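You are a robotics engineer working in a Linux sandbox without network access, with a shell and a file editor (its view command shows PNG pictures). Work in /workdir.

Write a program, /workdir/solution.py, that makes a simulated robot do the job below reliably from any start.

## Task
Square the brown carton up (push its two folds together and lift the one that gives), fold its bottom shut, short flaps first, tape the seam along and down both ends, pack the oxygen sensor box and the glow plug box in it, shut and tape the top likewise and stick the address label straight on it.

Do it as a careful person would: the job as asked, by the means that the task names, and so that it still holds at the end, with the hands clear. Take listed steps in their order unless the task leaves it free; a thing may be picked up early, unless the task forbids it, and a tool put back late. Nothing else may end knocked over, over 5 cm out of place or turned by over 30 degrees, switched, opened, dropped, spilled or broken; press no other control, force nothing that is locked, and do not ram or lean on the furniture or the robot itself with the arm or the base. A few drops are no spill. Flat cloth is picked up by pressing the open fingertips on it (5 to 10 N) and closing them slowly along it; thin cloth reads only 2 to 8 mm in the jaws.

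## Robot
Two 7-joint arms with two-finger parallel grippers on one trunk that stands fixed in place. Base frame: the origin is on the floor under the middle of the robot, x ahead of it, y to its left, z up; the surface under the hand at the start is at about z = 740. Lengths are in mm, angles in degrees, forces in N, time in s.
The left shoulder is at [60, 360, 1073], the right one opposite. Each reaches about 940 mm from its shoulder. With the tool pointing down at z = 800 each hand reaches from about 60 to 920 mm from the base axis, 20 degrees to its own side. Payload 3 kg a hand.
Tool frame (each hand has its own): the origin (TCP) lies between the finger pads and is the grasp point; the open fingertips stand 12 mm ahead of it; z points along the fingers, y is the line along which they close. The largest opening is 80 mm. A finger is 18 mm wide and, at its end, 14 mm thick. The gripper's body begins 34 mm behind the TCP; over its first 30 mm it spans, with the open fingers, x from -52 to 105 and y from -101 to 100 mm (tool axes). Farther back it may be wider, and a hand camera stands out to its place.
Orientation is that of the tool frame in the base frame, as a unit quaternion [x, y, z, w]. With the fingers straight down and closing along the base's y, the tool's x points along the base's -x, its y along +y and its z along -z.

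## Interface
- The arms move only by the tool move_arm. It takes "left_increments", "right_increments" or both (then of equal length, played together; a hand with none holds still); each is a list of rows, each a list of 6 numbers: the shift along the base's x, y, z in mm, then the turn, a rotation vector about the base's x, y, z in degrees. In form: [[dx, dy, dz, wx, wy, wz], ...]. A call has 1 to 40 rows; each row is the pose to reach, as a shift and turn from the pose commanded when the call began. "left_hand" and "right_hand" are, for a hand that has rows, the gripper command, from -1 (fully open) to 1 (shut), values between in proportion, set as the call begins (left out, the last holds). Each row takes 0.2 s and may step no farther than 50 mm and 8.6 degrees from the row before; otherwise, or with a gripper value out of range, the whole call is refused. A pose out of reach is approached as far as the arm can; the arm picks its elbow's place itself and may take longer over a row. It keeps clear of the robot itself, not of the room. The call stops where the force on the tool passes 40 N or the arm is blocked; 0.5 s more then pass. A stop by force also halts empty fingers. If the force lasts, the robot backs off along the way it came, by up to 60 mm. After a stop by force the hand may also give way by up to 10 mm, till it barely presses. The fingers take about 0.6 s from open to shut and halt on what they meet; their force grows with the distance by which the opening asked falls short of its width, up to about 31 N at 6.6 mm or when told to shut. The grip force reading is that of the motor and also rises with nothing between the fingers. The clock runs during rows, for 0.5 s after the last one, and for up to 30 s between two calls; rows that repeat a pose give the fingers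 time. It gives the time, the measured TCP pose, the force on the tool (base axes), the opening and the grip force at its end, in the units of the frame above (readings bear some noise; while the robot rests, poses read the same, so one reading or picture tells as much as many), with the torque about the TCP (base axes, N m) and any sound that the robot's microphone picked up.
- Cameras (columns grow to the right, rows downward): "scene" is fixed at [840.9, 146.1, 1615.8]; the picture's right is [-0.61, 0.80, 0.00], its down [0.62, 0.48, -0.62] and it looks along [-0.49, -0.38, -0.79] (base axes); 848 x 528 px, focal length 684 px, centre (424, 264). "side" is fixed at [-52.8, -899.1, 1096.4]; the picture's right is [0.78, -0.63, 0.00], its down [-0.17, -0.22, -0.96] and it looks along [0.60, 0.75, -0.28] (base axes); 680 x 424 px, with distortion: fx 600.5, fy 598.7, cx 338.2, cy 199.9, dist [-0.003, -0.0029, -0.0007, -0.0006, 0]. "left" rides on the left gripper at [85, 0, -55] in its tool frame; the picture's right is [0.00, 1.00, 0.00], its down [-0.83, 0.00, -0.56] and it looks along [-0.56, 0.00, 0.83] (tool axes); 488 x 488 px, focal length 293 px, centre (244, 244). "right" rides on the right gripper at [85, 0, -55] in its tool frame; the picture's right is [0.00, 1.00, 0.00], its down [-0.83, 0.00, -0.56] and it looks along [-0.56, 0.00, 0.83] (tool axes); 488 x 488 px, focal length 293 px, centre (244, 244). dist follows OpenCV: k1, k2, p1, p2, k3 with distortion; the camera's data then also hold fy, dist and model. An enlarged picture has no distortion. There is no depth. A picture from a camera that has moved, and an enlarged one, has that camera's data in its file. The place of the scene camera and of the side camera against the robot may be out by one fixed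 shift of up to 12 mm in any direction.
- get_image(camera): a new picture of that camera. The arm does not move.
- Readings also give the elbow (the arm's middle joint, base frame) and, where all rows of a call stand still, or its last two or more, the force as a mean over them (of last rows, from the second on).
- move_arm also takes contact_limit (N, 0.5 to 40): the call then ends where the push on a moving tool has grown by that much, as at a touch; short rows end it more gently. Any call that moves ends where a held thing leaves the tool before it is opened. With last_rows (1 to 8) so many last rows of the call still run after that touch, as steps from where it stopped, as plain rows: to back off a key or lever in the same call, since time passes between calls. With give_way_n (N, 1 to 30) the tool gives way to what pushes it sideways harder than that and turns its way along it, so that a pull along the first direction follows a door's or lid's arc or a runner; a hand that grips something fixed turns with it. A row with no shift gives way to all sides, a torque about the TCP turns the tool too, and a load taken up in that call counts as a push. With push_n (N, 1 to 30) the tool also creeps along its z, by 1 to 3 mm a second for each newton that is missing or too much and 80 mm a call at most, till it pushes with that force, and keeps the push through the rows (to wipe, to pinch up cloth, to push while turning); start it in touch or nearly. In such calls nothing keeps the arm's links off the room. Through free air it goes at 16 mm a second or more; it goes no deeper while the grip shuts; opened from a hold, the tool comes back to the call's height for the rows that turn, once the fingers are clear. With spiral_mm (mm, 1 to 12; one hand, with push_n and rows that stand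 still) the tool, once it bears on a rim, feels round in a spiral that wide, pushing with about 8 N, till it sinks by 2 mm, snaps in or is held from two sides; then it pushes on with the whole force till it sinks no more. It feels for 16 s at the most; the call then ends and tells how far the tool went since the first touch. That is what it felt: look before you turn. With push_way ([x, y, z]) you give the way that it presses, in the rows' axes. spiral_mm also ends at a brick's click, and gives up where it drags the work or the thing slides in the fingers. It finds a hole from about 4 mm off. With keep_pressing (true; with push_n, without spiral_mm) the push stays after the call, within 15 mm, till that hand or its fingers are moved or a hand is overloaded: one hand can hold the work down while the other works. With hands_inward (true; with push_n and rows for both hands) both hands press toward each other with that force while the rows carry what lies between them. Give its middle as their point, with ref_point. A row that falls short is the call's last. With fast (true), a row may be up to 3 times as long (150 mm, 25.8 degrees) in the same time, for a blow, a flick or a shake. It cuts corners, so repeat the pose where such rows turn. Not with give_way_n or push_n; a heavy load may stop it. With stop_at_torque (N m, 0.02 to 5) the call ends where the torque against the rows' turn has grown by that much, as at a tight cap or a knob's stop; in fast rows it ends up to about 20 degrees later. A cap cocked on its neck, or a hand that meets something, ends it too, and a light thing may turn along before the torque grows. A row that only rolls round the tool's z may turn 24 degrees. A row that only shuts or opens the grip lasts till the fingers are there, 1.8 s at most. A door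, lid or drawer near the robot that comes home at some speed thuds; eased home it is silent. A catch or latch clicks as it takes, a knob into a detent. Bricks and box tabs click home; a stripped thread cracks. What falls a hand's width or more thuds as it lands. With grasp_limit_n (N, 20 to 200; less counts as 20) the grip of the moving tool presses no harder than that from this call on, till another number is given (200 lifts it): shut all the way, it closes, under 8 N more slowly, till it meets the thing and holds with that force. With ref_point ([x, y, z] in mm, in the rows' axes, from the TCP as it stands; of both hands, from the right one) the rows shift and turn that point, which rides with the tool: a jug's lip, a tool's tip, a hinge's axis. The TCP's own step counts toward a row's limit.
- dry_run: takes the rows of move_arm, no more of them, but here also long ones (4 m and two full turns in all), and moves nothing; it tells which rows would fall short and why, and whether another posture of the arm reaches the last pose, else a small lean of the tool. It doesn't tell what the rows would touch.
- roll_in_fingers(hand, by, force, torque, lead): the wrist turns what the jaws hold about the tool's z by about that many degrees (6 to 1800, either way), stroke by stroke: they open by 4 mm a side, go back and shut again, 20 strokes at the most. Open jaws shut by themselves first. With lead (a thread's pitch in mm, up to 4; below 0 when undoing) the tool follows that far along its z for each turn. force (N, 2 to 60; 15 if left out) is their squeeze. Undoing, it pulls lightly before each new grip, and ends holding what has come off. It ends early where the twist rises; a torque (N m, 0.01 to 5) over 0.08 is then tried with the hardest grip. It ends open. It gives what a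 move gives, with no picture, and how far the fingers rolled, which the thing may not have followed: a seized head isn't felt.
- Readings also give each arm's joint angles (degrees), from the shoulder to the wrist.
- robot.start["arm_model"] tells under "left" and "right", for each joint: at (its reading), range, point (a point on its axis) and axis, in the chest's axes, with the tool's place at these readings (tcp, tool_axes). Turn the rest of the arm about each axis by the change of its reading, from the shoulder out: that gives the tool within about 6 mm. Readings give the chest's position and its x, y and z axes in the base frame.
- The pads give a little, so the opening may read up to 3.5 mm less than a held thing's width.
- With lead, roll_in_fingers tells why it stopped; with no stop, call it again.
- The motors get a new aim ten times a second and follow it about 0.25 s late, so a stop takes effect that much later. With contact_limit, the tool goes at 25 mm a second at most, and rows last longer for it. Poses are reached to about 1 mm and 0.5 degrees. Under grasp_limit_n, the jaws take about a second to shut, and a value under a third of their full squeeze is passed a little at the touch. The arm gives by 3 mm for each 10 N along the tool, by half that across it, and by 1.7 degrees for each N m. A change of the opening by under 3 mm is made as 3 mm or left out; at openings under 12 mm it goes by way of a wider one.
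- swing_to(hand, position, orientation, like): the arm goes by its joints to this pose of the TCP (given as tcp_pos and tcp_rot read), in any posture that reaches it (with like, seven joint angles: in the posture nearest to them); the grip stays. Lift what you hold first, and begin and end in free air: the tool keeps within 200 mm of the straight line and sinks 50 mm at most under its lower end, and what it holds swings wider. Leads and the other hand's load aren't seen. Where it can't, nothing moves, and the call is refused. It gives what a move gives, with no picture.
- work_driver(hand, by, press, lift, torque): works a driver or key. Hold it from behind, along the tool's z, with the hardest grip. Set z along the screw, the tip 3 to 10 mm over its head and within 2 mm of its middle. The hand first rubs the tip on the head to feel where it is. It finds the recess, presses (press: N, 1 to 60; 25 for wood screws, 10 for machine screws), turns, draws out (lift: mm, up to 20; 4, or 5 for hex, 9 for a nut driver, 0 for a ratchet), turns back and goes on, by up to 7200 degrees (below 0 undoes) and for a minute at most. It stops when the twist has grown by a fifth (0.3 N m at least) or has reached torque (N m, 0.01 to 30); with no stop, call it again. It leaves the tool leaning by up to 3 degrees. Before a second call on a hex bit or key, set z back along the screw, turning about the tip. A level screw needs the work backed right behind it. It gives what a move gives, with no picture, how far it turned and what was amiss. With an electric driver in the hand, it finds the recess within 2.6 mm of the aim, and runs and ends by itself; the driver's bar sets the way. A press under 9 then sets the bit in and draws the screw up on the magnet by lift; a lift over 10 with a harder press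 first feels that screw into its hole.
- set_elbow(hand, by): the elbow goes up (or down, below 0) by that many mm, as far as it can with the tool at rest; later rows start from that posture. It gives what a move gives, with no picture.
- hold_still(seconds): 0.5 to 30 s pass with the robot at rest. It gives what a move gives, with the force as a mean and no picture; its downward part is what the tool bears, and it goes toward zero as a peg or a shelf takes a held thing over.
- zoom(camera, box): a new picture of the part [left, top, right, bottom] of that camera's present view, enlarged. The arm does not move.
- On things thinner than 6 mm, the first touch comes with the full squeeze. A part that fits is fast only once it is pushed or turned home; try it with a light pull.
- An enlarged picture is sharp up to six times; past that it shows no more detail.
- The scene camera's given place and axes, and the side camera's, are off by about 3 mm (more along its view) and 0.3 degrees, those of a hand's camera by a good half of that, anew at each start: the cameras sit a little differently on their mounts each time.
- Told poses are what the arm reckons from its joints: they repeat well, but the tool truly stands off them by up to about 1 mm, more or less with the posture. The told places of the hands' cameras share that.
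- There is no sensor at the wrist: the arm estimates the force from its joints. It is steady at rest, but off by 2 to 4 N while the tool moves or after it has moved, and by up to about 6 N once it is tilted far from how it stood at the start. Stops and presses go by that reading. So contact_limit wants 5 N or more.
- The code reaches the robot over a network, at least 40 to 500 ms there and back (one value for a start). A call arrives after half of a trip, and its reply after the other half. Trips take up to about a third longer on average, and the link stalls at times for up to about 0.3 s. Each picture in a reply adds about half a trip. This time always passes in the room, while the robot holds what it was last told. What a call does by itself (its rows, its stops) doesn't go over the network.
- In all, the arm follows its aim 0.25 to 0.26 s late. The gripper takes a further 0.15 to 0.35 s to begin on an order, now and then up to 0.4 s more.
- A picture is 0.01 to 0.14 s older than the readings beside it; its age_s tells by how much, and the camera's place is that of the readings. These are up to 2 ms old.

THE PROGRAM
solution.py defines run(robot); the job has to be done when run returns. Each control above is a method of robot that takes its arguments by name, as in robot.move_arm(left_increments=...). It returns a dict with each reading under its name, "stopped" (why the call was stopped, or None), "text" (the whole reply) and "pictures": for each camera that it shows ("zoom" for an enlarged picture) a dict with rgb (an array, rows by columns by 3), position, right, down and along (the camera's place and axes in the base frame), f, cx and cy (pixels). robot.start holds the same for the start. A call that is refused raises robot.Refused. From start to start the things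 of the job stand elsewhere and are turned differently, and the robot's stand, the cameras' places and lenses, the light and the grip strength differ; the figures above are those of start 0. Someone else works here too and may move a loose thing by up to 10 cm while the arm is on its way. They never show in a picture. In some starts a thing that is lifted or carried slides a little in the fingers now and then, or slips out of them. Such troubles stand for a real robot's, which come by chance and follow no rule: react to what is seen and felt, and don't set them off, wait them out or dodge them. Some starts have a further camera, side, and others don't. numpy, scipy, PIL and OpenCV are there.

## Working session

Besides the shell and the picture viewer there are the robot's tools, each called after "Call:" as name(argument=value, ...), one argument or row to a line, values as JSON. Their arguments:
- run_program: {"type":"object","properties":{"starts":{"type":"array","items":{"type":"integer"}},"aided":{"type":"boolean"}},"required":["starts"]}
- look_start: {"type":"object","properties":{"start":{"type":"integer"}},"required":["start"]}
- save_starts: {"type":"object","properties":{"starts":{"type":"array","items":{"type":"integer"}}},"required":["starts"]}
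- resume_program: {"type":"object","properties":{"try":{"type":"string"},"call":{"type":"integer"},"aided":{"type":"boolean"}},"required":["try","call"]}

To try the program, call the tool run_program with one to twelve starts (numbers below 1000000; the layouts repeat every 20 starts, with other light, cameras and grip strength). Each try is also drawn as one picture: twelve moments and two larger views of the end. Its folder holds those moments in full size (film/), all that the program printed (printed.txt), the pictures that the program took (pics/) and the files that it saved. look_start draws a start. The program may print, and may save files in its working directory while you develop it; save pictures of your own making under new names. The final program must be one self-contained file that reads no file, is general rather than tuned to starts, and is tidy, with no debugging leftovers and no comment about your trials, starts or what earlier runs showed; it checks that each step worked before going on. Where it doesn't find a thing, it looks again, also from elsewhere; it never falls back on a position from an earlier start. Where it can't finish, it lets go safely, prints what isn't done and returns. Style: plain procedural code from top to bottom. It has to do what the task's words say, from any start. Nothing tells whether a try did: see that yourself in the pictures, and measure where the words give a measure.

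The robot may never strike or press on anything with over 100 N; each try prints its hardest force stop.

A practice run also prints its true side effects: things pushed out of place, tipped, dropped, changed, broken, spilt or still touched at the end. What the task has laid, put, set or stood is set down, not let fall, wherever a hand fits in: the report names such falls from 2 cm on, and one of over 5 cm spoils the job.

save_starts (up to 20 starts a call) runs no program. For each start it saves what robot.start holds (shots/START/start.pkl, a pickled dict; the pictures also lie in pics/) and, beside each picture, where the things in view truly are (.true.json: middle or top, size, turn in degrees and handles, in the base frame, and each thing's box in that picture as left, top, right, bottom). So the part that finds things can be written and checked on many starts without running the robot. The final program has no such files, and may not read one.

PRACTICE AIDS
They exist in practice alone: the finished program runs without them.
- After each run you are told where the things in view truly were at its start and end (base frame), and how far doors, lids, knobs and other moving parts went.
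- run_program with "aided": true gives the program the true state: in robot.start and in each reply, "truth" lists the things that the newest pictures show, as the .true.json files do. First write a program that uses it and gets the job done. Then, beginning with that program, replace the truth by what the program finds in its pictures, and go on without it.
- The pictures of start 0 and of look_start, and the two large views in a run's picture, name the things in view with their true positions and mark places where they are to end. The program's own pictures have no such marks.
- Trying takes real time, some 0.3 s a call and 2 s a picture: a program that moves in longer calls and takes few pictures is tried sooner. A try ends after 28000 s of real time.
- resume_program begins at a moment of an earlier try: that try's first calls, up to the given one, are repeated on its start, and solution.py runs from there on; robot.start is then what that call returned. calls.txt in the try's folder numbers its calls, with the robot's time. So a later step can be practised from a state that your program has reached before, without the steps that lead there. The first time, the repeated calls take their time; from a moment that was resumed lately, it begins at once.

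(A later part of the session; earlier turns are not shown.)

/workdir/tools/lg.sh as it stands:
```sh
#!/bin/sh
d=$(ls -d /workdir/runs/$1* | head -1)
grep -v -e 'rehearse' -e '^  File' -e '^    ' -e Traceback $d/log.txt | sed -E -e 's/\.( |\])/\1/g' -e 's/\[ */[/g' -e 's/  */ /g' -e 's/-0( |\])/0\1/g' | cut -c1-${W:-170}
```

```bash
cd /workdir; W=400 tools/lg.sh 106_start37 | sed -n "/^ #30 /,/^ #48 /p" | sed -E 's/\| .*//' | cut -c1-130;  W=400 tools/lg.sh 106_start37 | sed -n "/^STEP 10/,\$p" | sed -E 's/ R\[.*o80[.0-9]*//; s/\| .*//' | cut -c1-130 | head -48; grep leant runs/106_start38/log.txt | cut -c1-260
```

```text
 #30 move_ L[514 -37 1226] F[1 0 0] o80 R[529 -358 1255] F[0 -2 -3] o80.0 
 fit [561.3 -156.8 84.7 0.8] q0.96 0.3s
 carton lying [561.3 -156.8 84.7] [0.8] true front [562.0, -158.0, 742.0] yaw -95.0 tilt 0 mid [554 -242.5 747 ] lw=2
 #33 swing L[574 -21 954] F[1 0 0] o80 R[528 -357 1255] F[0 -4 -1] o80.0 
 #34 swing L[574 -22 954] F[0 0 1] o80 R[532 -462 954] F[0 -1 0] o80.0 
 #35 move_ L[574 -21 954] F[0 0 1] o80 R[533 -462 954] F[0 0 0] o80.0 
hover left lying 180 0
hover right lying 180 0
note MOVED #38 oxygen sensor box [486.0, 51.0, 760.0] 7.0 -> [510.0, 47.0, 760.0] 7.0 0
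 #38 move_ L[573 -21 824] F[0 0 0] o40 R[533 -462 824] F[0 -2 -2] o40.0 
note MOVED #39 oxygen sensor box [510.0, 47.0, 760.0] 7.0 -> [538.0, 41.0, 760.0] 7.0 0
 #39 move_ L[574 -21 754] F[0 0 1] o40 R[533 -461 754] F[-1 -3 -1] o40.0 
 #40 move_ L[575 -28 754] F[0 22 5] o40 R[534 -453 755] F[-2 -26 -2] o39.9 
 #41 move_ L[573 -37 753] F[2 6 1] o40 R[535 -443 834] F[-2 -6 -3] o40.0 
 #42 move_ L[567 -87 758] F[1 -1 4] o40 R[543 -350 923] F[1 -4 3] o40.1 
 #43 move_ L[567 -86 758] F[1 -1 4] o40 R[543 -349 922] F[-1 -2 12] o40.1 
 #44 move_ L[568 -86 758] F[1 0 4] o40 R[544 -348 922] F[-3 -2 16] o40.1 
note MOVED #45 oxygen sensor box [538.0, 46.0, 760.0] 9.0 -> [537.0, 53.0, 760.0] 11.0 0
 #45 move_ L[580 44 996] F[1 0 0] o40 R[544 -347 919] F[0 2 17] o40.0 
 #46 move_ L[580 43 996] F[1 -1 1] o40 R[549 -298 899] F[0 0 4] o40.0 
 #47 move_ L[579 43 996] F[1 -1 0] o40 R[552 -266 875] F[-3 -12 21] o40.0 
 #49 move_ L[580 43 996] F[1 0 0] o40 R[540 -369 923] F[0 1 -1] o40.0 
 #50 move_ L[580 43 996] F[1 0 0] o40 R[536 -411 921] F[0 0 0] o40.0 
 #51 move_ L[580 43 996] F[1 0 1] o40 R[532 -461 1071] F[0 -1 -2] o40.0 
 #52 swing L[499 40 1258] F[1 -1 1] o40 R[532 -461 1071] F[-1 -1 -2] o40.0 
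 #53 swing L[500 40 1257] F[1 -1 1] o40 R[320 -450 1257] F[0 -4 -3] o40.0 
 #54 move_ L[500 41 1256] F[0 -1 1] o40 R[322 -450 1257] F[0 -3 -2] o40.0 
 #55 move_ L[500 41 1256] F[0 -1 1] o80 R[322 -450 1257] F[0 -3 -2] o80.0 
 fit [552.5 -257.6 84.2 92.7] q0.92 0.3s
 carton lying [552.5 -257.6 84.2] [92.7] true front [553.0, -260.0, 742.0] yaw -95.0 tilt 0 mid [553.5 -254 828.5] lw=94
 #58 swing L[500 42 1256] F[0 0 0] o80 R[549 -297 1049] F[0 -4 0] o80.0 
 #59 move_ L[500 41 1256] F[0 0 1] o80 R[548 -297 1049] F[0 -4 1] o80.0 
hover right lying 406 4
 #61 move_ L[500 42 1256] F[0 -1 0] o80 R[548 -297 955] F[0 -2 0] o40.0 
 #62 move_ L[500 41 1256] F[0 -1 1] o80 R[548 -306 954] F[0 -1 -2] o40.0 
 #63 move_ L[500 41 1256] F[1 0 0] o80 R[548 -298 1049] F[0 -2 -1] o40.0 
 #64 swing L[500 41 1256] F[1 0 1] o80 R[322 -448 1257] F[0 -1 -2] o40.0 
 #65 move_ L[501 44 1256] F[1 0 2] o80 R[322 -448 1257] F[0 0 -2] o40.0 
 #66 move_ L[501 44 1256] F[1 0 2] o80 R[322 -448 1257] F[0 0 -2] o80.0 
 fit [552.6 -259.1 84.2 90.1] q0.92 0.5s
 carton lying [552.6 -259.1 84.2] [90.1] true front [553.0, -260.0, 742.0] yaw -95.0 tilt 0 mid [553 -258.5 828.5] 
STEP 2 stand it bottom up call 68 t 166.2
 place [550 -255 69.5] 13s
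 #69 swing L[560 -88 1084] F[2 -5 2] o80 R[322 -448 1257] F[0 0 -2] o80.0 
 #70 swing L[560 -88 1084] F[3 -4 3] o80 R[525 -428 1084] F[4 -1 -1] o80.0 
 #71 move_ L[560 -88 1084] F[3 -4 3] o80 R[525 -428 1084] F[4 -1 -1] o80.0 
hover left lying 124 1
hover right lying 125 1
 #74 move_ L[558 -104 883] F[2 -4 2] o45 R[527 -413 883] F[3 -2 -2] o45.0 
 #75 move_ L[557 -120 883] F[2 -3 2] o45 R[528 -396 883] F[3 -4 -2] o45.0 
 #76 move_ L[558 -123 883] F[3 4 4] o45 R[529 -393 883] F[1 -11 -2] o45.1 
 #77 move_ L[650 -147 899] F[6 3 2] o45 R[555 -401 899] F[-1 -8 -1] o45.0 
 #78 move_ L[652 -140 886] F[3 -5 3] o45 R[551 -408 887] F[3 -1 -2] o45.0 
 #79 move_ L[663 -110 1107] F[3 -5 2] o45 R[540 -438 1107] F[2 -2 -6] o45.0 
 #80 swing L[498 42 1305] F[1 -1 0] o45 R[540 -439 1107] F[3 -3 -2] o45.0 
 #81 swing L[498 43 1305] F[2 -1 1] o45 R[514 -458 1358] F[1 -1 -2] o45.0 
 #82 move_ L[498 43 1305] F[2 -1 1] o45 R[514 -458 1358] F[0 -1 -2] o45.0 
 #83 move_ L[497 42 1305] F[2 -1 1] o80 R[514 -458 1358] F[0 -2 -1] o80.0 
 fit [551.3 -253.8 69.8 1.7 2.3 -0.1 1.7 1.8] q0.88 1.0s
 fit [559.7 -260.6 145.4 91.2] q0.34 0.3s
 carton bottom up [551.3 -253.8 69.8] [1.7 2.3 -0.1 1.7 1.8] true front [469.0, -224.0, 876.0] yaw -110.0 tilt 90 mid [550.5 -255 
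STEP 3 open the bottom call 85 t 219.7
 place [540 -255 70] 13s
 #86 swing L[499 -144 1120] F[2 -1 1] o80 R[514 -458 1358] F[1 -1 -1] o80.0 
 #87 swing L[499 -144 1120] F[2 -1 1] o80 R[602 -362 1120] F[1 -2 -1] o80.0 gap37 
 #88 move_ L[498 -143 1120] F[2 0 1] o80 R[601 -363 1120] F[0 -2 -1] o80.0 gap37 
hover left bottom up 160 0
hover right bottom up 161 0
 #91 move_ L[499 -144 1045] F[0 0 1] o80 R[601 -363 1045] F[0 0 0] o80.0 gap37 
 #92 move_ L[499 -144 999] F[1 -1 1] o80 R[601 -363 1000] F[0 -1 0] o80.0 gap38 
 #93 move_ L[499 -144 1000] F[0 -1 2] o3 R[602 -363 1000] F[0 -2 0] o3.4 gap37 
 #94 move_ L[499 -144 1000] F[0 -1 2] o3 R[602 -363 1000] F[0 -1 0] o3.4 gap37 
 #95 move_ L[488 -145 1010] F[0 0 0] o3 R[592 -365 1010] F[2 -2 -2] o3.4 
 #96 move_ L[473 -140 998] F[0 2 2] o3 R[606 -370 999] F[3 -2 0] o3.4 
 #97 move_ L[473 -140 998] F[0 0 0] o80 R[606 -370 999] F[2 -2 -1] o79.5 
 #98 move_ L[473 -139 1119] F[1 1 1] o80 R[606 -370 1119] F[1 -2 -2] o79.5 
STEP 4 fold the short bottom flaps call 98 t 261.2
 #99 swing L[487 43 1305] F[0 0 1] o80 R[606 -370 1118] F[0 -2 -2] o79.5 
 #100 swing L[487 42 1305] F[1 0 1] o80 R[382 -387 1358] F[1 -2 -1] o79.5 
 #101 move_ L[488 41 1305] F[2 -1 1] o80 R[383 -388 1358] F[-1 -2 -1] o79.5 
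 fit [540.3 -255.6 70.5 0.4 2 -10.6 -9.4 1.3] q0.89 1.0s
 carton bottom up [540.3 -255.6 70.5] [0.4 2 -10.6 -9.4 1.3] true front [458.0, -225.0, 876.0] yaw -110.0 tilt 90 mid [539 -256 87
 #104 swing L[636 -85 1135] F[1 0 1] o80 R[382 -388 1358] F[-1 -2 -1] o79.5 
 #105 swing L[636 -85 1135] F[1 0 1] o80 R[507 -448 1135] F[-1 -2 0] o79.5 
 #106 move_ L[635 -85 1135] F[1 0 1] o80 R[506 -448 1134] F[0 -2 0] o79.5 
hover left bottom up 115 0
hover right bottom up 119 0
 #109 move_ L[634 -86 1040] F[0 -1 1] o80 R[507 -448 1040] F[-1 -2 0] o79.5 
 #110 move_ L[610 -159 938] F[1 2 3] o80 R[533 -374 938] F[-1 -5 3] o79.0 gap23 
 #111 move_ L[622 -121 897] F[-1 -5 1] o80 R[519 -412 897] F[2 4 -1] o80.0 
 #113 move_ L[612 -152 976] F[0 0 1] o80 R[531 -381 976] F[0 -1 -3] o79.5 gap37 
 #114 move_ L[612 -152 1136] F[1 0 0] o80 R[531 -381 1136] F[-1 -2 -3] o79.5 gap40 
 #115 swing L[487 42 1305] F[1 -1 1] o80 R[530 -381 1136] F[0 -2 0] o79.5 
 #116 swing L[487 42 1305] F[2 -1 1] o80 R[382 -387 1358] F[1 -2 -3] o79.5 
 #117 move_ L[487 42 1304] F[2 -1 1] o80 R[381 -388 1358] F[0 -1 -3] o79.5 
 fit [540.9 -253.9 70.1 91.5 92.2 -10.1 -10 1.3] q0.91 1.4s
 carton bottom up [540.9 -253.9 70.1] [91.5 92.2 -10.1 -10 1.3] true front [459.0, -225.0, 876.0] yaw -110.0 tilt 90 mid [540.5 -2
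STEP 5 fold the long bottom flaps call 119 t 302.5
 place [500 -143 32] 20s
 #120 swing L[482 -126 1119] F[0 0 1] o80 R[381 -389 1358] F[-1 -1 -2] o79.5 
 #121 swing L[481 -126 1119] F[2 -1 1] o80 R[600 -381 1118] F[-1 -2 0] o79.5 
 #122 move_ L[481 -126 1119] F[2 -1 1] o80 R[600 -382 1119] F[-1 -1 0] o79.5 
hover left bottom up 163 0
hover right bottom up 163 0
 #125 move_ L[481 -127 1044] F[0 1 1] o80 R[601 -383 1044] F[1 -1 -1] o79.5 
 #126 move_ L[481 -126 998] F[1 0 0] o80 R[600 -382 1000] F[1 0 2] o79.5 
 #127 move_ L[481 -126 998] F[1 0 0] o3 R[600 -382 1000] F[1 0 2] o3.4 
 #128 move_ L[481 -126 998] F[1 0 0] o3 R[600 -382 1000] F[1 0 2] o3.4 
 #129 move_ L[538 -16 1010] F[0 0 0] o3 R[461 -269 1010] F[0 -4 -2] o3.4 
 #130 move_ L[538 -17 1000] F[0 1 0] o3 R[462 -270 1001] F[0 -4 2] o3.4 
 #131 move_ L[538 -16 1000] F[0 1 0] o80 R[461 -270 1001] F[0 -3 -1] o79.8 
 #132 move_ L[538 -16 1120] F[2 0 2] o80 R[460 -270 1120] F[0 -1 -2] o79.8 
 #133 swing L[650 118 1304] F[2 -2 2] o80 R[461 -270 1120] F[0 -1 -2] o79.8 
 #134 swing L[651 118 1305] F[2 -1 1] o80 R[602 -321 1358] F[0 -1 -1] o79.8 
 #135 move_ L[652 118 1304] F[2 -2 1] o80 R[604 -322 1358] F[1 -1 0] o79.8 
 fit [496.7 -143.2 31 93.4 89.7 -4.6 -4.9 -0.7] q0.93 1.5s
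 carton bottom up [496.7 -143.2 31 ] [93.4 89.7 -4.6 -4.9 -0.7] true front [454.0, -70.0, 876.0] yaw -149.0 tilt 90 mid [499.5 -14
 #138 swing L[452 -20 1124] F[1 0 1] o80 R[603 -322 1358] F[1 -3 -1] o79.8 
 #139 swing L[452 -20 1124] F[1 0 2] o80 R[542 -266 1124] F[1 -1 0] o79.8 
 #140 move_ L[452 -20 1124] F[1 0 2] o80 R[541 -266 1124] F[1 -2 -1] o79.8 
hover left bottom up 194 0
hover right bottom up 195 0
 #143 move_ L[452 -21 1040] F[0 0 2] o80 R[541 -266 1040] F[2 -1 0] o79.8 
 #144 move_ L[492 -86 968] F[-3 4 6] o80 R[502 -202 967] F[3 -6 3] o79.8 
 #145 move_ L[496 -93 944] F[0 5 9] o80 R[498 -195 944] F[4 -5 7] o79.8 
 #147 move_ L[482 -68 986] F[1 0 1] o80 R[512 -218 987] F[0 -1 -2] o79.8 
 #148 move_ L[472 -53 1123] F[2 0 0] o80 R[521 -233 1122] F[0 -2 -3] o79.8 
STEP 6 tape the bottom call 148 t 390.5
 #149 swing L[463 51 1328] F[1 0 1] o80 R[521 -233 1123] F[0 -2 -4] o79.8 
 #150 swing L[462 51 1328] F[0 0 1] o80 R[462 -338 1328] F[0 -2 -2] o79.8 
 #151 move_ L[462 52 1328] F[0 0 1] o80 R[463 -338 1328] F[-1 -2 -2] o79.8 
 fit [497.5 -141.2 31.4 150.6 146.6 53.8 54.2 1 ] q0.91 1.5s
 carton bottom up [497.5 -141.2 31.4] [150.6 146.6 53.8 54.2 1 ] true front [454.0, -68.0, 876.0] yaw -149.0 tilt 90 mid [498.5 -1
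 #154 swing L[462 52 1328] F[0 1 1] o80 R[577 -633 1001] F[-1 1 -2] o79.8 
 #155 move_ L[462 52 1328] F[0 1 1] o80 R[578 -633 1000] F[-1 0 -1] o79.8 
 #156 move_ L[462 52 1328] F[0 1 1] o80 R[578 -633 1000] F[-1 0 -2] o79.8 
 #157 move_ L[462 52 1328] F[0 1 1] o80 R[578 -633 1000] F[-1 0 -2] o79.8 
 fit [619.1 -622.3 -6.7] q0.62 0.3s
 fit [576.3 -660.5 211.2] q0.41 0.3s
 fit [599.3 -624.6 13 ] q0.52 0.3s
 fit [603.8 -624.6 373.1] q0.53 0.3s
 gun plate down [619.1 -622.3 -6.7] [615.0, -622.0, 769.0] -8.0
 #159 move_ L[462 52 1328] F[0 0 1] o80 R[579 -634 841] F[0 -1 -1] o79.8 
 fit [618.3 -622.6 -7.3] q0.69 0.4s
 fit [460.7 -601.7 172.1] q0.98 0.4s
 fit [578.1 -621.9 8.7] q0.37 0.4s
 fit [582.6 -623.2 6.7] q0.41 0.4s
 gun plate down [618.3 -622.6 -7.3] [615.0, -622.0, 769.0] -8.0
 #161 move_ L[462 52 1328] F[0 0 1] o80 R[579 -634 771] F[0 -2 -1] o79.8 
 #162 move_ L[462 52 1328] F[0 0 0] o80 R[579 -634 771] F[1 -1 0] o22.0 
 #163 move_ L[462 52 1328] F[1 0 0] o80 R[578 -634 771] F[2 -1 0] o22.0 
 #164 move_ L[462 51 1328] F[0 0 0] o80 R[579 -634 1001] F[0 -4 -6] o22.0 ([-9, 6, -20, 128, 14, 32, -32], 318, 30) 
note model [[2, 37, 13, 60, 63, 105, 79], [1, 31, 11, 84, 61, 98, 61], [-4, 10, 9, 113, 60, 100, 49], [-18, -24, -15, 167, 43, 106
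 #165 swing L[463 52 1329] F[0 1 1] o80 R[668 -39 1240] F[4 -3 -5] o22.0 ([2, 37, 14, 60, 62, 105, 78], 475, 30) 
 #166 swing L[421 -188 1026] F[1 0 1] o80 R[668 -40 1240] F[4 -3 -6] o22.0 ([2, 37, 14, 60, 62, 104, 79], 475, 30) gap33 
 #167 move_ L[420 -188 1027] F[1 0 0] o80 R[669 -40 1240] F[3 -2 -6] o22.0 ([2, 36, 14, 61, 62, 104, 79], 476, 30) gap35 
hover left bottom up 214 0
 #169 move_ L[420 -188 968] F[0 0 5] o80 R[668 -39 1240] F[3 -2 -6] o22.0 ([2, 36, 14, 61, 62, 104, 79], 476, 30) 
 #170 move_ L[421 -189 940] F[1 2 10] o13 R[668 -39 1240] F[3 -2 -6] o22.0 ([2, 36, 14, 61, 62, 104, 79], 476, 30) 
 #171 move_ L[421 -189 940] F[2 1 10] o13 R[654 -49 1063] F[5 -1 -4] o22.0 ([1, 38, 13, 81, 59, 95, 59], 447, 30) 
 #172 move_ L[421 -189 940] F[1 0 10] o13 R[628 -65 1127] F[4 -1 -6] o22.0 ['heard: rip, rip'] ([-1, 29, 13, 87, 60, 98, 62], 434,
 #173 move_ L[421 -189 940] F[1 0 10] o13 R[628 -64 1126] F[4 -1 -6] o22.0 ([-1, 29, 13, 87, 60, 98, 62], 434, 30) 
 #174 move_ L[421 -189 940] F[1 0 10] o13 R[627 -64 1124] F[4 -2 -5] o22.0 ([-1, 29, 13, 87, 60, 98, 61], 433, 30) 
 #175 move_ L[421 -189 940] F[1 0 10] o13 R[627 -64 1122] F[3 -3 -5] o22.0 ([-1, 29, 13, 87, 60, 98, 61], 433, 30) 
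 #176 move_ L[421 -189 940] F[1 0 10] o13 R[628 -64 1120] F[3 -3 -5] o22.0 ([-1, 29, 13, 87, 60, 98, 61], 433, 30) 
 #177 move_ L[421 -189 940] F[1 0 10] o13 R[627 -65 1118] F[4 -2 -6] o22.0 ([-1, 29, 13, 87, 60, 98, 61], 433, 30) 
 #178 move_ L[421 -189 940] F[1 0 10] o13 R[627 -65 1117] F[4 -2 -4] o22.0 ['heard: rip'] ([-1, 29, 13, 87, 60, 98, 61], 433, 30) 
 #179 move_ L[421 -189 940] F[2 0 10] o13 R[627 -65 1117] F[4 -2 2] o22.0 ([-1, 29, 13, 87, 60, 98, 61], 433, 30) 
 #180 move_ L[421 -189 940] F[2 0 10] o13 R[601 -80 1115] F[5 -1 5] o22.0 ['heard: rip'] ([-2, 24, 12, 94, 60, 99, 61], 411, 30) 
 #181 move_ L[421 -189 940] F[1 0 10] o13 R[573 -98 1112] F[6 -2 4] o22.0 ['heard: rip'] ([-3, 20, 12, 101, 60, 100, 61], 388, 30)
 #182 move_ L[306 0 1032] F[1 0 1] o14 R[573 -98 1112] F[5 -2 5] o22.0 ([-3, 20, 12, 101, 59, 100, 62], 388, 29) 
 #183 move_ L[305 0 1032] F[1 0 1] o14 R[527 -126 1118] F[6 -1 6] o22.0 ['heard: rip'] ([-5, 10, 11, 113, 61, 100, 50], 339, 30) 
 #184 move_ L[305 0 1032] F[1 0 1] o14 R[473 -159 1120] F[6 0 7] o22.0 ['heard: rip, rip'] ([-8, -1, 9, 127, 62, 100, 34], 275, 30
 #185 move_ L[305 0 1032] F[1 0 1] o14 R[416 -194 1114] F[5 0 2] o22.0 ['heard: rip'] ([-10, -11, 6, 139, 61, 102, 19], 215, 30) 
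 #186 move_ L[530 -62 961] F[0 0 1] o14 R[415 -194 1114] F[4 -1 3] o22.0 ([-10, -11, 6, 139, 61, 102, 19], 215, 30) gap18 
 #187 move_ L[531 -62 940] F[-1 1 10] o14 R[416 -194 1114] F[5 -2 2] o22.0 ([-10, -11, 6, 139, 61, 102, 19], 215, 30) gap21 
 #188 move_ L[531 -63 940] F[-1 0 10] o14 R[382 -214 1112] F[5 -2 4] o22.0 ['heard: rip'] ([-12, -17, 3, 145, 59, 104, 15], 181, 3
 #189 move_ L[531 -63 940] F[-1 0 10] o14 R[348 -235 1109] F[5 -2 3] o21.9 ['heard: rip'] ([-13, -22, 0, 150, 56, 107, 10], 149, 3
 #190 move_ L[533 -61 941] F[4 2 9] o13 R[253 -293 1003] F[-2 -8 -5] o22.1 ['heard: rip'] ([-16, -16, -16, 167, 43, 103, -50], 24,
 #191 move_ L[534 -60 941] F[6 3 9] o13 R[253 -293 972] F[-4 -8 -4] o22.2 ([-15, -8, -16, 166, 44, 100, -58], 19, 30) 
 #192 move_ L[533 -61 941] F[3 2 9] o13 R[318 -253 1048] F[-1 -6 -9] o22.6 ['heard: snap'] ([-11, -20, -6, 158, 52, 101, -6], 101,
 #193 move_ L[520 -45 1052] F[1 0 1] o14 R[308 -260 1168] F[2 -5 -5] o22.2 ([-13, -33, -6, 151, 52, 115, 18], 128, 30) 
note direct room -9
 #194 swing L[520 -45 1052] F[0 0 1] o14 R[483 -514 1205] F[-1 -1 -6] o22.0 ([-19, -20, 0, 120, 0, 80, -20], 302, 30) 
 #195 swing L[520 -46 1052] F[0 -1 2] o14 R[578 -635 1000] F[-1 -2 -6] o22.0 ([-6, 6, -22, 128, 16, 32, -33], 313, 30) 
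 #196 move_ L[520 -46 1051] F[1 0 2] o14 R[578 -634 1001] F[-1 -2 -5] o22.0 ([-6, 6, -22, 128, 15, 32, -34], 314, 30) 
 #197 move_ L[520 -46 1051] F[1 0 2] o14 R[578 -633 791] F[-1 -2 -5] o22.0 ([-20, 32, -3, 125, 44, 9, -60], 327, 30) 
 #198 move_ L[520 -46 1051] F[1 -1 2] o14 R[578 -634 771] F[-2 0 -2] o22.0 ["stopped in row 10 (right hand): the force on the tool
 #199 move_ L[520 -45 1051] F[1 -1 2] o14 R[579 -634 771] F[0 -1 -2] o56.0 ([-22, 35, -1, 124, 46, 7, -61], 332, 0) 
 #200 move_ L[520 -46 1051] F[1 0 2] o14 R[578 -633 841] F[0 -1 -6] o56.0 
 #201 move_ L[520 -46 1051] F[1 -1 1] o14 R[578 -634 1000] F[1 -3 -4] o80.0 
 fit [620.7 -620.1 354.5] q0.62 0.3s
 fit [576.8 -658.9 210.8] q0.39 0.3s
 fit [600.6 -621.8 13.8] q0.53 0.3s
< truncated lines 195-335 >
... [538.5 54.4 191 ] q1.00 0.1s
 #327 move_ L[504 46 867] F[0 0 2] o80 R[540 -460 1221] F[1 -3 0] o80.0 ['stopped in row 7 (left hand): the force on the tool pass
note trouble: stopped in row 7 (left hand): the force on the tool passed its limit at 55 N (the readings are from after the stop);
 #329 move_ L[504 46 867] F[0 0 1] o80 R[540 -460 1221] F[1 -3 0] o80.0 
 #330 move_ L[504 46 867] F[0 0 1] o80 R[540 -460 1221] F[1 -3 0] o80.0 
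 #331 move_ L[501 56 1070] F[0 -1 1] o80 R[540 -460 1221] F[0 -3 0] o80.0 
 #332 swing L[510 149 1240] F[2 -2 1] o80 R[540 -460 1221] F[1 -2 0] o80.0 
 #333 swing L[511 149 1240] F[1 -1 1] o80 R[344 -310 1240] F[1 -2 -3] o80.0 
 #334 move_ L[511 149 1240] F[1 0 2] o80 R[344 -311 1240] F[1 -2 -3] o80.0 
 fit [562 -126.4 38.6 1.1 -1.3 -7.2 -11.1 0.2] q0.91 1.6s
 carton upright [562 -126.4 38.6] [1.1 -1.3 -7.2 -11.1 0.2] true front [506.0, -61.0, 792.0] yaw 38.0 tilt 90 mid [560.5 -129 792 
 #337 swing L[544 -104 1005] F[0 0 0] o80 R[343 -311 1240] F[1 -2 -1] o80.0 
 #338 move_ L[544 -104 1004] F[1 0 0] o80 R[344 -311 1240] F[1 -2 -1] o80.0 
share blue 0.00
 #340 swing L[400 20 1220] F[1 -1 1] o80 R[344 -311 1240] F[0 -2 -2] o80.0 
 #341 swing L[400 20 1220] F[1 -1 0] o80 R[400 -460 1220] F[0 -2 -1] o80.0 
 #342 move_ L[400 20 1219] F[1 -1 0] o80 R[400 -460 1220] F[0 -2 -1] o80.0 
 #345 swing L[540 21 1220] F[1 0 0] o80 R[400 -460 1221] F[1 -1 -2] o80.0 
 #346 swing L[540 20 1220] F[1 -2 0] o80 R[539 -460 1221] F[1 -1 -1] o80.0 
 #347 move_ L[540 19 1220] F[1 -2 0] o80 R[541 -460 1218] F[-1 -3 -2] o80.0 
 fit [535.4 53.4 10.6] q0.90 0.4s
 edge (np.int64(380), np.float64(0.0))
 tape gun [620.7 -620.1 -5.5] true [616.0, -620.0, 769.0] -7.0
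 feeder [719.2 109.7 14.7] true [721.0, 110.0, 777.0] -75.0
 leaflet [991.8 -176.1 3 ] true None None
 oxygen sensor box [535.4 53.4 10.6] true [537.0, 53.0, 760.0] 11.0
 glow plug box [562.6 217.8 88 ] true [563.0, 216.0, 757.0] -93.0
 #350 swing L[500 47 1004] F[1 -1 0] o80 R[541 -460 1219] F[0 -1 -2] o80.0 
 #351 move_ L[500 47 1004] F[1 -1 0] o80 R[541 -460 1219] F[0 -1 -2] o80.0 
 #352 move_ L[500 47 1004] F[1 -1 0] o80 R[541 -460 1219] F[0 -2 -2] o80.0 
 #353 move_ L[500 47 1004] F[1 -1 0] o80 R[541 -460 1219] F[0 -1 -2] o80.0 
 fit [538.4 54.2 190.9] q1.00 0.1s
 #355 move_ L[503 48 866] F[1 0 2] o80 R[541 -460 1219] F[0 -2 -1] o80.0 ['stopped in row 7 (left hand): the force on the tool pas
note trouble: stopped in row 7 (left hand): the force on the tool passed its limit at 40 N (the readings are from after the stop);
 #357 move_ L[503 47 866] F[1 -1 1] o80 R[541 -460 1219] F[0 -2 -1] o80.0 
 #358 move_ L[503 47 866] F[1 -1 1] o80 R[541 -460 1219] F[0 -2 -1] o80.0 
 #359 move_ L[500 57 1070] F[1 0 1] o80 R[541 -460 1219] F[0 -1 -1] o80.0 
 #360 swing L[700 109 1233] F[1 -2 1] o80 R[541 -460 1219] F[-1 -2 -1] o80.0 
 #361 swing L[700 109 1232] F[1 -1 1] o80 R[531 -312 1280] F[0 -3 -2] o80.0 
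 #362 move_ L[700 108 1232] F[0 -1 0] o80 R[531 -313 1281] F[0 -2 -1] o80.0 
 fit [560.7 -127.7 38.8 -0.7 -3.3 -8.8 -11.7 1.1] q0.92 1.2s
 carton upright [560.7 -127.7 38.8] [-0.7 -3.3 -8.8 -11.7 1.1] true front [507.0, -62.0, 792.0] yaw 38.0 tilt 90 mid [561 -129.5 7
 #365 swing L[543 -105 1004] F[0 0 0] o80 R[531 -313 1281] F[0 0 -1] o80.0 
 #366 move_ L[543 -105 1005] F[1 0 0] o80 R[531 -313 1281] F[0 0 -1] o80.0 
share blue 0.00
 #368 swing L[400 20 1220] F[1 -2 0] o80 R[531 -313 1281] F[0 -1 -1] o80.0 
 #369 swing L[400 20 1220] F[0 -2 0] o80 R[400 -461 1219] F[0 0 -1] o80.0 
 #370 move_ L[400 20 1221] F[1 -2 0] o80 R[400 -460 1221] F[0 -2 -1] o80.0 
 #373 swing L[540 19 1220] F[2 0 0] o80 R[400 -460 1221] F[-1 -2 -1] o80.0 
 #374 swing L[540 20 1220] F[1 -1 0] o80 R[540 -460 1220] F[-1 -3 -1] o80.0 
 #375 move_ L[540 21 1220] F[0 0 0] o80 R[539 -460 1220] F[-1 -3 -1] o80.0 
 fit [535.5 53.2 11 ] q0.91 0.3s
 edge (np.int64(380), np.float64(0.0))
 tape gun [620.7 -620.1 -5.5] true [616.0, -620.0, 769.0] -7.0
 feeder [719.2 109.7 14.7] true [721.0, 110.0, 777.0] -75.0
 leaflet [991.8 -176.1 3 ] true None None
 oxygen sensor box [535.5 53.2 11 ] true [537.0, 53.0, 760.0] 11.0
 glow plug box [562.6 217.8 88 ] true [563.0, 216.0, 757.0] -93.0
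 #378 swing L[500 47 1004] F[1 0 0] o80 R[539 -460 1220] F[0 -2 -1] o80.0 
 #379 move_ L[500 46 1004] F[2 0 0] o80 R[539 -460 1220] F[0 -2 -1] o80.0 
 #380 move_ L[500 46 1004] F[1 0 0] o80 R[539 -460 1220] F[0 -2 -1] o80.0 
 #381 move_ L[500 46 1004] F[1 0 0] o80 R[539 -460 1220] F[0 -2 -1] o80.0 
 fit [538.5 54.1 10.8] q1.00 0.1s
 #383 move_ L[503 47 866] F[1 1 1] o80 R[539 -460 1220] F[0 -3 -2] o80.0 ['stopped in row 7 (left hand): the force on the tool pas
note trouble: stopped in row 7 (left hand): the force on the tool passed its limit at 40 N (the readings are from after the stop);
 #385 move_ L[503 47 866] F[0 1 1] o80 R[539 -460 1220] F[0 -3 -2] o80.0 
 #386 move_ L[503 47 866] F[0 1 1] o80 R[539 -460 1220] F[0 -3 -2] o80.0 
 #387 move_ L[501 56 1070] F[1 1 0] o80 R[540 -460 1220] F[0 -2 -2] o80.0 
 #388 swing L[700 112 1240] F[1 -1 2] o80 R[539 -460 1220] F[2 1 -1] o80.0 
 #389 swing L[701 113 1239] F[2 -1 1] o80 R[528 -318 1289] F[0 -2 -2] o80.0 
 #390 move_ L[702 112 1238] F[2 -1 1] o80 R[526 -319 1288] F[0 -2 -1] o80.0 
 fit [561.2 -128.2 39 -0.8 -3.5 -8.9 -11.5 1.3] q0.92 1.3s
 carton upright [561.2 -128.2 39 ] [-0.8 -3.5 -8.9 -11.5 1.3] true front [507.0, -62.0, 792.0] yaw 38.0 tilt 90 mid [561.5 -129.5 
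 #393 swing L[543 -106 1005] F[0 0 1] o80 R[527 -319 1288] F[-1 0 -1] o80.0 
 #394 move_ L[543 -106 1005] F[0 0 1] o80 R[527 -319 1288] F[-1 0 -1] o80.0 
share blue 0.00
 #396 swing L[400 20 1220] F[0 -1 0] o80 R[527 -319 1288] F[0 0 -1] o80.0 
 #397 swing L[400 20 1220] F[0 -1 0] o80 R[400 -460 1220] F[1 0 -2] o80.0 
 #398 move_ L[400 20 1220] F[1 0 0] o80 R[401 -460 1219] F[1 0 -1] o80.0 
 #401 swing L[540 20 1220] F[1 -1 0] o80 R[400 -460 1220] F[0 -1 -1] o80.0 
 #402 swing L[540 20 1220] F[2 -1 0] o80 R[540 -460 1220] F[-2 -2 0] o80.0 
 #403 move_ L[540 20 1220] F[1 -1 0] o80 R[540 -460 1220] F[-2 -1 1] o80.0 
 fit [535.3 53.6 10.6] q0.92 0.4s
 edge (np.int64(380), np.float64(0.0))
 tape gun [620.7 -620.1 -5.5] true [616.0, -620.0, 769.0] -7.0
 feeder [719.2 109.7 14.7] true [721.0, 110.0, 777.0] -75.0
 leaflet [991.8 -176.1 3 ] true None None
 oxygen sensor box [535.3 53.6 10.6] true [537.0, 53.0, 760.0] 11.0
 glow plug box [562.6 217.8 88 ] true [563.0, 216.0, 757.0] -93.0
 #406 swing L[500 47 1004] F[1 0 0] o80 R[540 -461 1220] F[0 0 -2] o80.0 
 #407 move_ L[500 47 1004] F[1 0 1] o80 R[540 -461 1220] F[0 0 -2] o80.0 
 #408 move_ L[500 47 1004] F[1 0 1] o80 R[540 -461 1220] F[-1 0 -2] o80.0 
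 #409 move_ L[500 47 1004] F[1 0 1] o80 R[540 -461 1220] F[-1 -1 -2] o80.0 
 fit [538.7 54.2 10.9] q0.99 0.1s
 #411 move_ L[506 46 860] F[-6 2 33] o80 R[539 -460 1220] F[-1 -1 -2] o80.0 
 fit [538.1 54.4 10.8] q1.00 0.1s
 #413 move_ L[508 43 857] F[1 0 1] o80 R[540 -463 1220] F[0 -2 -1] o80.0 ['stopped in row 2 (left hand): the force on the tool pas
note trouble: stopped in row 2 (left hand): the force on the tool passed its limit at 46 N (the readings are from after the stop);
 #415 move_ L[508 46 858] F[2 1 1] o80 R[540 -461 1220] F[1 -1 -1] o80.0 
 #416 move_ L[508 46 858] F[2 1 1] o80 R[540 -461 1220] F[1 -1 -1] o80.0 
 #417 move_ L[504 57 1070] F[2 0 1] o80 R[540 -461 1220] F[1 -1 -2] o80.0 
 #418 swing L[702 113 1239] F[1 -1 0] o80 R[540 -461 1220] F[-1 -1 -1] o80.0 
 #419 swing L[702 113 1239] F[1 -2 1] o80 R[528 -319 1289] F[1 -2 -1] o80.0 
 #420 move_ L[702 113 1240] F[2 -2 1] o80 R[528 -320 1290] F[0 -1 -1] o80.0 
 fit [573.1 -129.7 39.9 -0.1 -3.1 -11.3 -11.4 1.1] q0.92 1.0s
 carton upright [573.1 -129.7 39.9] [-0.1 -3.1 -11.3 -11.4 1.1] true front [518.0, -65.0, 792.0] yaw 39.0 tilt 90 mid [573.5 -131.
 #423 swing L[554 -108 1004] F[2 0 -1] o80 R[527 -320 1290] F[1 0 -3] o80.0 
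 #424 move_ L[554 -108 1004] F[2 0 -1] o80 R[527 -320 1290] F[1 0 -3] o80.0 
share blue 0.00
 #426 swing L[400 20 1220] F[1 -2 0] o80 R[527 -320 1290] F[0 -2 -2] o80.0 
 #427 swing L[400 20 1219] F[2 -1 0] o80 R[400 -460 1220] F[1 0 -1] o80.0 
 #428 move_ L[400 20 1220] F[2 -2 0] o80 R[400 -460 1221] F[2 0 0] o80.0 
 #431 swing L[540 20 1220] F[1 0 0] o80 R[400 -460 1221] F[1 1 1] o80.0 
 #432 swing L[540 20 1220] F[1 0 0] o80 R[540 -460 1220] F[-2 -1 -1] o80.0 
 #433 move_ L[540 20 1220] F[1 0 0] o80 R[540 -460 1220] F[-2 -1 0] o80.0 
 fit [535.5 53.4 10.9] q0.92 0.3s
 edge (np.int64(380), np.float64(0.0))
 tape gun [620.7 -620.1 -5.5] true [616.0, -620.0, 769.0] -7.0
 feeder [719.2 109.7 14.7] true [721.0, 110.0, 777.0] -75.0
 leaflet [991.8 -176.1 3 ] true None None
 oxygen sensor box [535.5 53.4 10.9] true [537.0, 53.0, 760.0] 11.0
 glow plug box [562.6 217.8 88 ] true [563.0, 216.0, 757.0] -93.0
 #436 swing L[500 46 1005] F[2 -1 0] o80 R[540 -460 1220] F[-1 -1 0] o80.0 
 #437 move_ L[500 46 1004] F[2 -1 0] o80 R[540 -460 1220] F[-1 -1 0] o80.0 
 #438 move_ L[500 46 1004] F[2 -1 0] o80 R[540 -460 1220] F[-1 -1 0] o80.0 
 #439 move_ L[500 46 1004] F[2 -1 0] o80 R[540 -460 1220] F[-1 -1 0] o80.0 
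 fit [538.1 54 10.8] q1.00 0.1s
 #441 move_ L[504 47 843] F[1 -1 1] o80 R[540 -460 1220] F[-1 -1 0] o80.0 
 fit [537.1 54 10.7] q1.00 0.1s
 #443 move_ L[502 47 774] F[1 -1 1] o62 R[540 -460 1220] F[0 -2 -1] o80.0 
 #444 move_ L[502 47 774] F[1 -1 3] o54 R[540 -460 1220] F[1 -2 -1] o80.0 
 #445 move_ L[502 47 774] F[1 -1 4] o54 R[540 -460 1220] F[0 -2 -1] o80.0 
note trouble: the oxygen sensor box is not between the fingers
 #447 move_ L[502 48 774] F[0 -1 0] o80 R[540 -460 1220] F[1 -2 -1] o80.0 
 #448 move_ L[502 48 774] F[0 -1 0] o80 R[540 -460 1220] F[1 -2 -1] o80.0 
 #449 move_ L[501 57 1002] F[2 0 0] o80 R[540 -460 1220] F[0 -1 -2] o80.0 
 #450 swing L[522 146 1240] F[1 0 0] o80 R[540 -460 1220] F[2 -2 -2] o80.0 
 #451 swing L[522 146 1240] F[2 -1 1] o80 R[538 -319 1289] F[0 -3 -2] o80.0 
 #452 move_ L[523 145 1238] F[1 0 1] o80 R[538 -319 1289] F[0 -3 -2] o80.0 
 fit [573.2 -129.2 40 0.2 0.3 -10.3 -11 0.9] q0.92 1.0s
 carton upright [573.2 -129.2 40 ] [0.2 0.3 -10.3 -11 0.9] true front [518.0, -65.0, 792.0] yaw 39.0 tilt 90 mid [573.5 -131.5 792
 #455 swing L[592 -152 1005] F[0 0 0] o80 R[539 -320 1288] F[0 -3 -2] o80.0 
 #456 move_ L[592 -151 1005] F[0 -1 0] o80 R[539 -320 1288] F[0 -3 -2] o80.0 
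share blue 0.00
 #458 swing L[400 21 1220] F[1 -2 0] o80 R[539 -320 1288] F[0 -2 -2] o80.0 
 #459 swing L[400 20 1220] F[1 -2 0] o80 R[400 -460 1220] F[0 0 1] o80.0 
 #460 move_ L[400 20 1219] F[1 -2 0] o80 R[400 -460 1219] F[0 -1 1] o80.0 
 #463 swing L[540 20 1220] F[1 -1 0] o80 R[401 -460 1220] F[-1 -1 -1] o80.0 
 #464 swing L[540 20 1220] F[1 0 1] o80 R[540 -460 1220] F[0 -2 -2] o80.0 
 #465 move_ L[540 20 1220] F[1 0 1] o80 R[540 -459 1220] F[0 -2 -1] o80.0 
 fit [536.4 52.3 10.7] q0.91 0.4s
 edge (np.int64(380), np.float64(0.0))
 tape gun [620.7 -620.1 -5.5] true [616.0, -620.0, 769.0] -7.0
 feeder [719.2 109.7 14.7] true [721.0, 110.0, 777.0] -75.0
 leaflet [991.8 -176.1 3 ] true None None
 oxygen sensor box [536.4 52.3 10.7] true [538.0, 52.0, 760.0] 11.0
 glow plug box [562.6 217.8 88 ] true [563.0, 216.0, 757.0] -93.0
 #468 swing L[501 46 1004] F[2 0 1] o80 R[541 -460 1220] F[-1 -2 -1] o80.0 
 #469 move_ L[501 46 1004] F[1 0 1] o80 R[541 -460 1220] F[-1 -2 -1] o80.0 
 #470 move_ L[501 46 1004] F[1 0 1] o80 R[541 -460 1220] F[-1 -2 -1] o80.0 
 #471 move_ L[501 46 1004] F[1 -1 1] o80 R[541 -460 1220] F[-1 -2 -1] o80.0 
 fit [538.9 52.8 10.9] q1.00 0.1s
 #473 move_ L[504 46 844] F[1 0 1] o80 R[540 -460 1220] F[0 -1 -2] o80.0 
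 fit [538.1 53 190.6] q1.00 0.1s
 #475 move_ L[503 46 775] F[1 0 0] o62 R[541 -460 1220] F[0 -1 -1] o80.0 
 #476 move_ L[503 46 775] F[1 0 3] o54 R[541 -460 1220] F[0 -1 -1] o80.0 
 #477 move_ L[503 46 775] F[1 0 3] o54 R[541 -460 1220] F[0 -1 -1] o80.0 
note trouble: the oxygen sensor box is not between the fingers
FAILED 10 pack the oxygen sensor box Trouble(Trouble('the oxygen sensor box is not between the fingers'))
<run_path>.Trouble: the oxygen sensor box is not between the fingers

STEP 10 pack the oxygen sensor box call 282 t 731.8
 #283 swing L[514 128 1217] F[1 -1 2] o80 
 #284 swing L[514 127 1217] F[2 0 1] o80 
 #285 move_ L[514 126 1217] F[2 0 1] o80 
 fit [562.2 -126.1 38.5 1.3 -1.5 -10.2 -11.1 0.4] q0.92 1.1s
 carton upright [562.2 -126.1 38.5] [1.3 -1.5 -10.2 -11.1 0.4] true front [506.0, -61.0, 792.0] yaw 38.0 tilt 90 mid [560.5 -129 7
 #288 swing L[462 48 1002] F[0 1 2] o80 
 #289 move_ L[462 48 1003] F[0 1 2] o80 
 #290 move_ L[462 48 1002] F[1 1 2] o80 
 #291 move_ L[462 48 1002] F[1 1 2] o80 
 fit [537.3 53.6 190.9] q1.00 0.1s
 #293 move_ L[462 48 1003] F[0 1 2] o80 
 #294 swing L[515 49 1002] F[-1 -1 0] o80 
 #295 move_ L[515 49 1002] F[0 -1 0] o80 
 #296 move_ L[515 49 1002] F[0 -1 0] o80 
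 #297 move_ L[515 49 1002] F[0 -1 0] o80 
 fit [538.4 54 10.9] q1.00 0.1s
 #299 move_ L[518 48 881] F[1 0 1] o80 ['stopped in row 7 (left hand): the force on the tool passed its limit at 57 N (the reading
note trouble: stopped in row 7 (left hand): the force on the tool passed its limit at 57 N (the readings are from after the stop);
 #301 move_ L[518 48 881] F[2 -1 0] o80 
 #302 move_ L[518 48 881] F[2 -1 0] o80 
 #303 move_ L[516 54 1070] F[1 -1 1] o80 
 #304 swing L[701 113 1236] F[2 -2 2] o80 
 #305 swing L[701 113 1235] F[1 -2 2] o80 
 #306 move_ L[700 113 1234] F[2 -1 2] o80 
 fit [560.8 -127.2 38.9 -0.7 -3.6 -10.3 -11.7 1 ] q0.92 1.2s
 carton upright [560.8 -127.2 38.9] [-0.7 -3.6 -10.3 -11.7 1 ] true front [506.0, -61.0, 792.0] yaw 38.0 tilt 90 mid [560.5 -129 7
 #309 swing L[579 -150 1004] F[1 0 0] o80 
 #310 move_ L[579 -150 1004] F[0 0 0] o80 
share blue 0.00
 #312 swing L[400 20 1220] F[0 -2 1] o80 
 #313 swing L[400 20 1220] F[0 -2 0] o80 
 #314 move_ L[400 20 1220] F[0 -2 0] o80 
 #317 swing L[541 20 1220] F[0 -2 0] o80 
 #318 swing L[540 20 1220] F[0 -1 0] o80 
 #319 move_ L[540 20 1220] F[0 -1 0] o80 
 fit [535.7 53.6 11.1] q0.93 0.4s
 edge (np.int64(380), np.float64(0.0))
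 tape gun [620.7 -620.1 -5.5] true [616.0, -620.0, 769.0] -7.0
 feeder [719.2 109.7 14.7] true [721.0, 110.0, 777.0] -75.0
 leaflet [991.8 -176.1 3 ] true None None
 oxygen sensor box [535.7 53.6 11.1] true [537.0, 53.0, 760.0] 11.0
 glow plug box [562.6 217.8 88 ] true [563.0, 216.0, 757.0] -93.0
 #322 swing L[501 47 1004] F[1 0 0] o80 
 #323 move_ L[501 47 1004] F[1 0 0] o80 
 #324 move_ L[501 47 1004] F[1 0 0] o80 
 #325 move_ L[501 47 1004] F[1 0 0] o80 
 fit [538.5 54.4 191 ] q1.00 0.1s
  #190 move_ L[ 452. -108.  941.] F[ 2. -1. 10.] o14 R[ 201. -373. 1010.] F[-3. -4. -1.] o22.3 ['the right upper arm leant on something, up to 11 N', 'heard: rip'] ([-22, -13, -25, 161, 22, 112, -55], 9, 32)  | [ 377. -126.  876.] -140.0 t90 lbf=98 rbf=98
  #191 move_ L[ 454. -108.  941.] F[ 5.  1. 11.] o14 R[ 200. -373.  973.] F[-8. -8. -1.] o22.3 ['the right upper arm leant on something, up to 7 N'] ([-20, -4, -25, 161, 23, 107, -64], 5, 32)  | [ 379. -127.  876.] -139.0 t90 ftf=2 lbf=98 rbf=98
```

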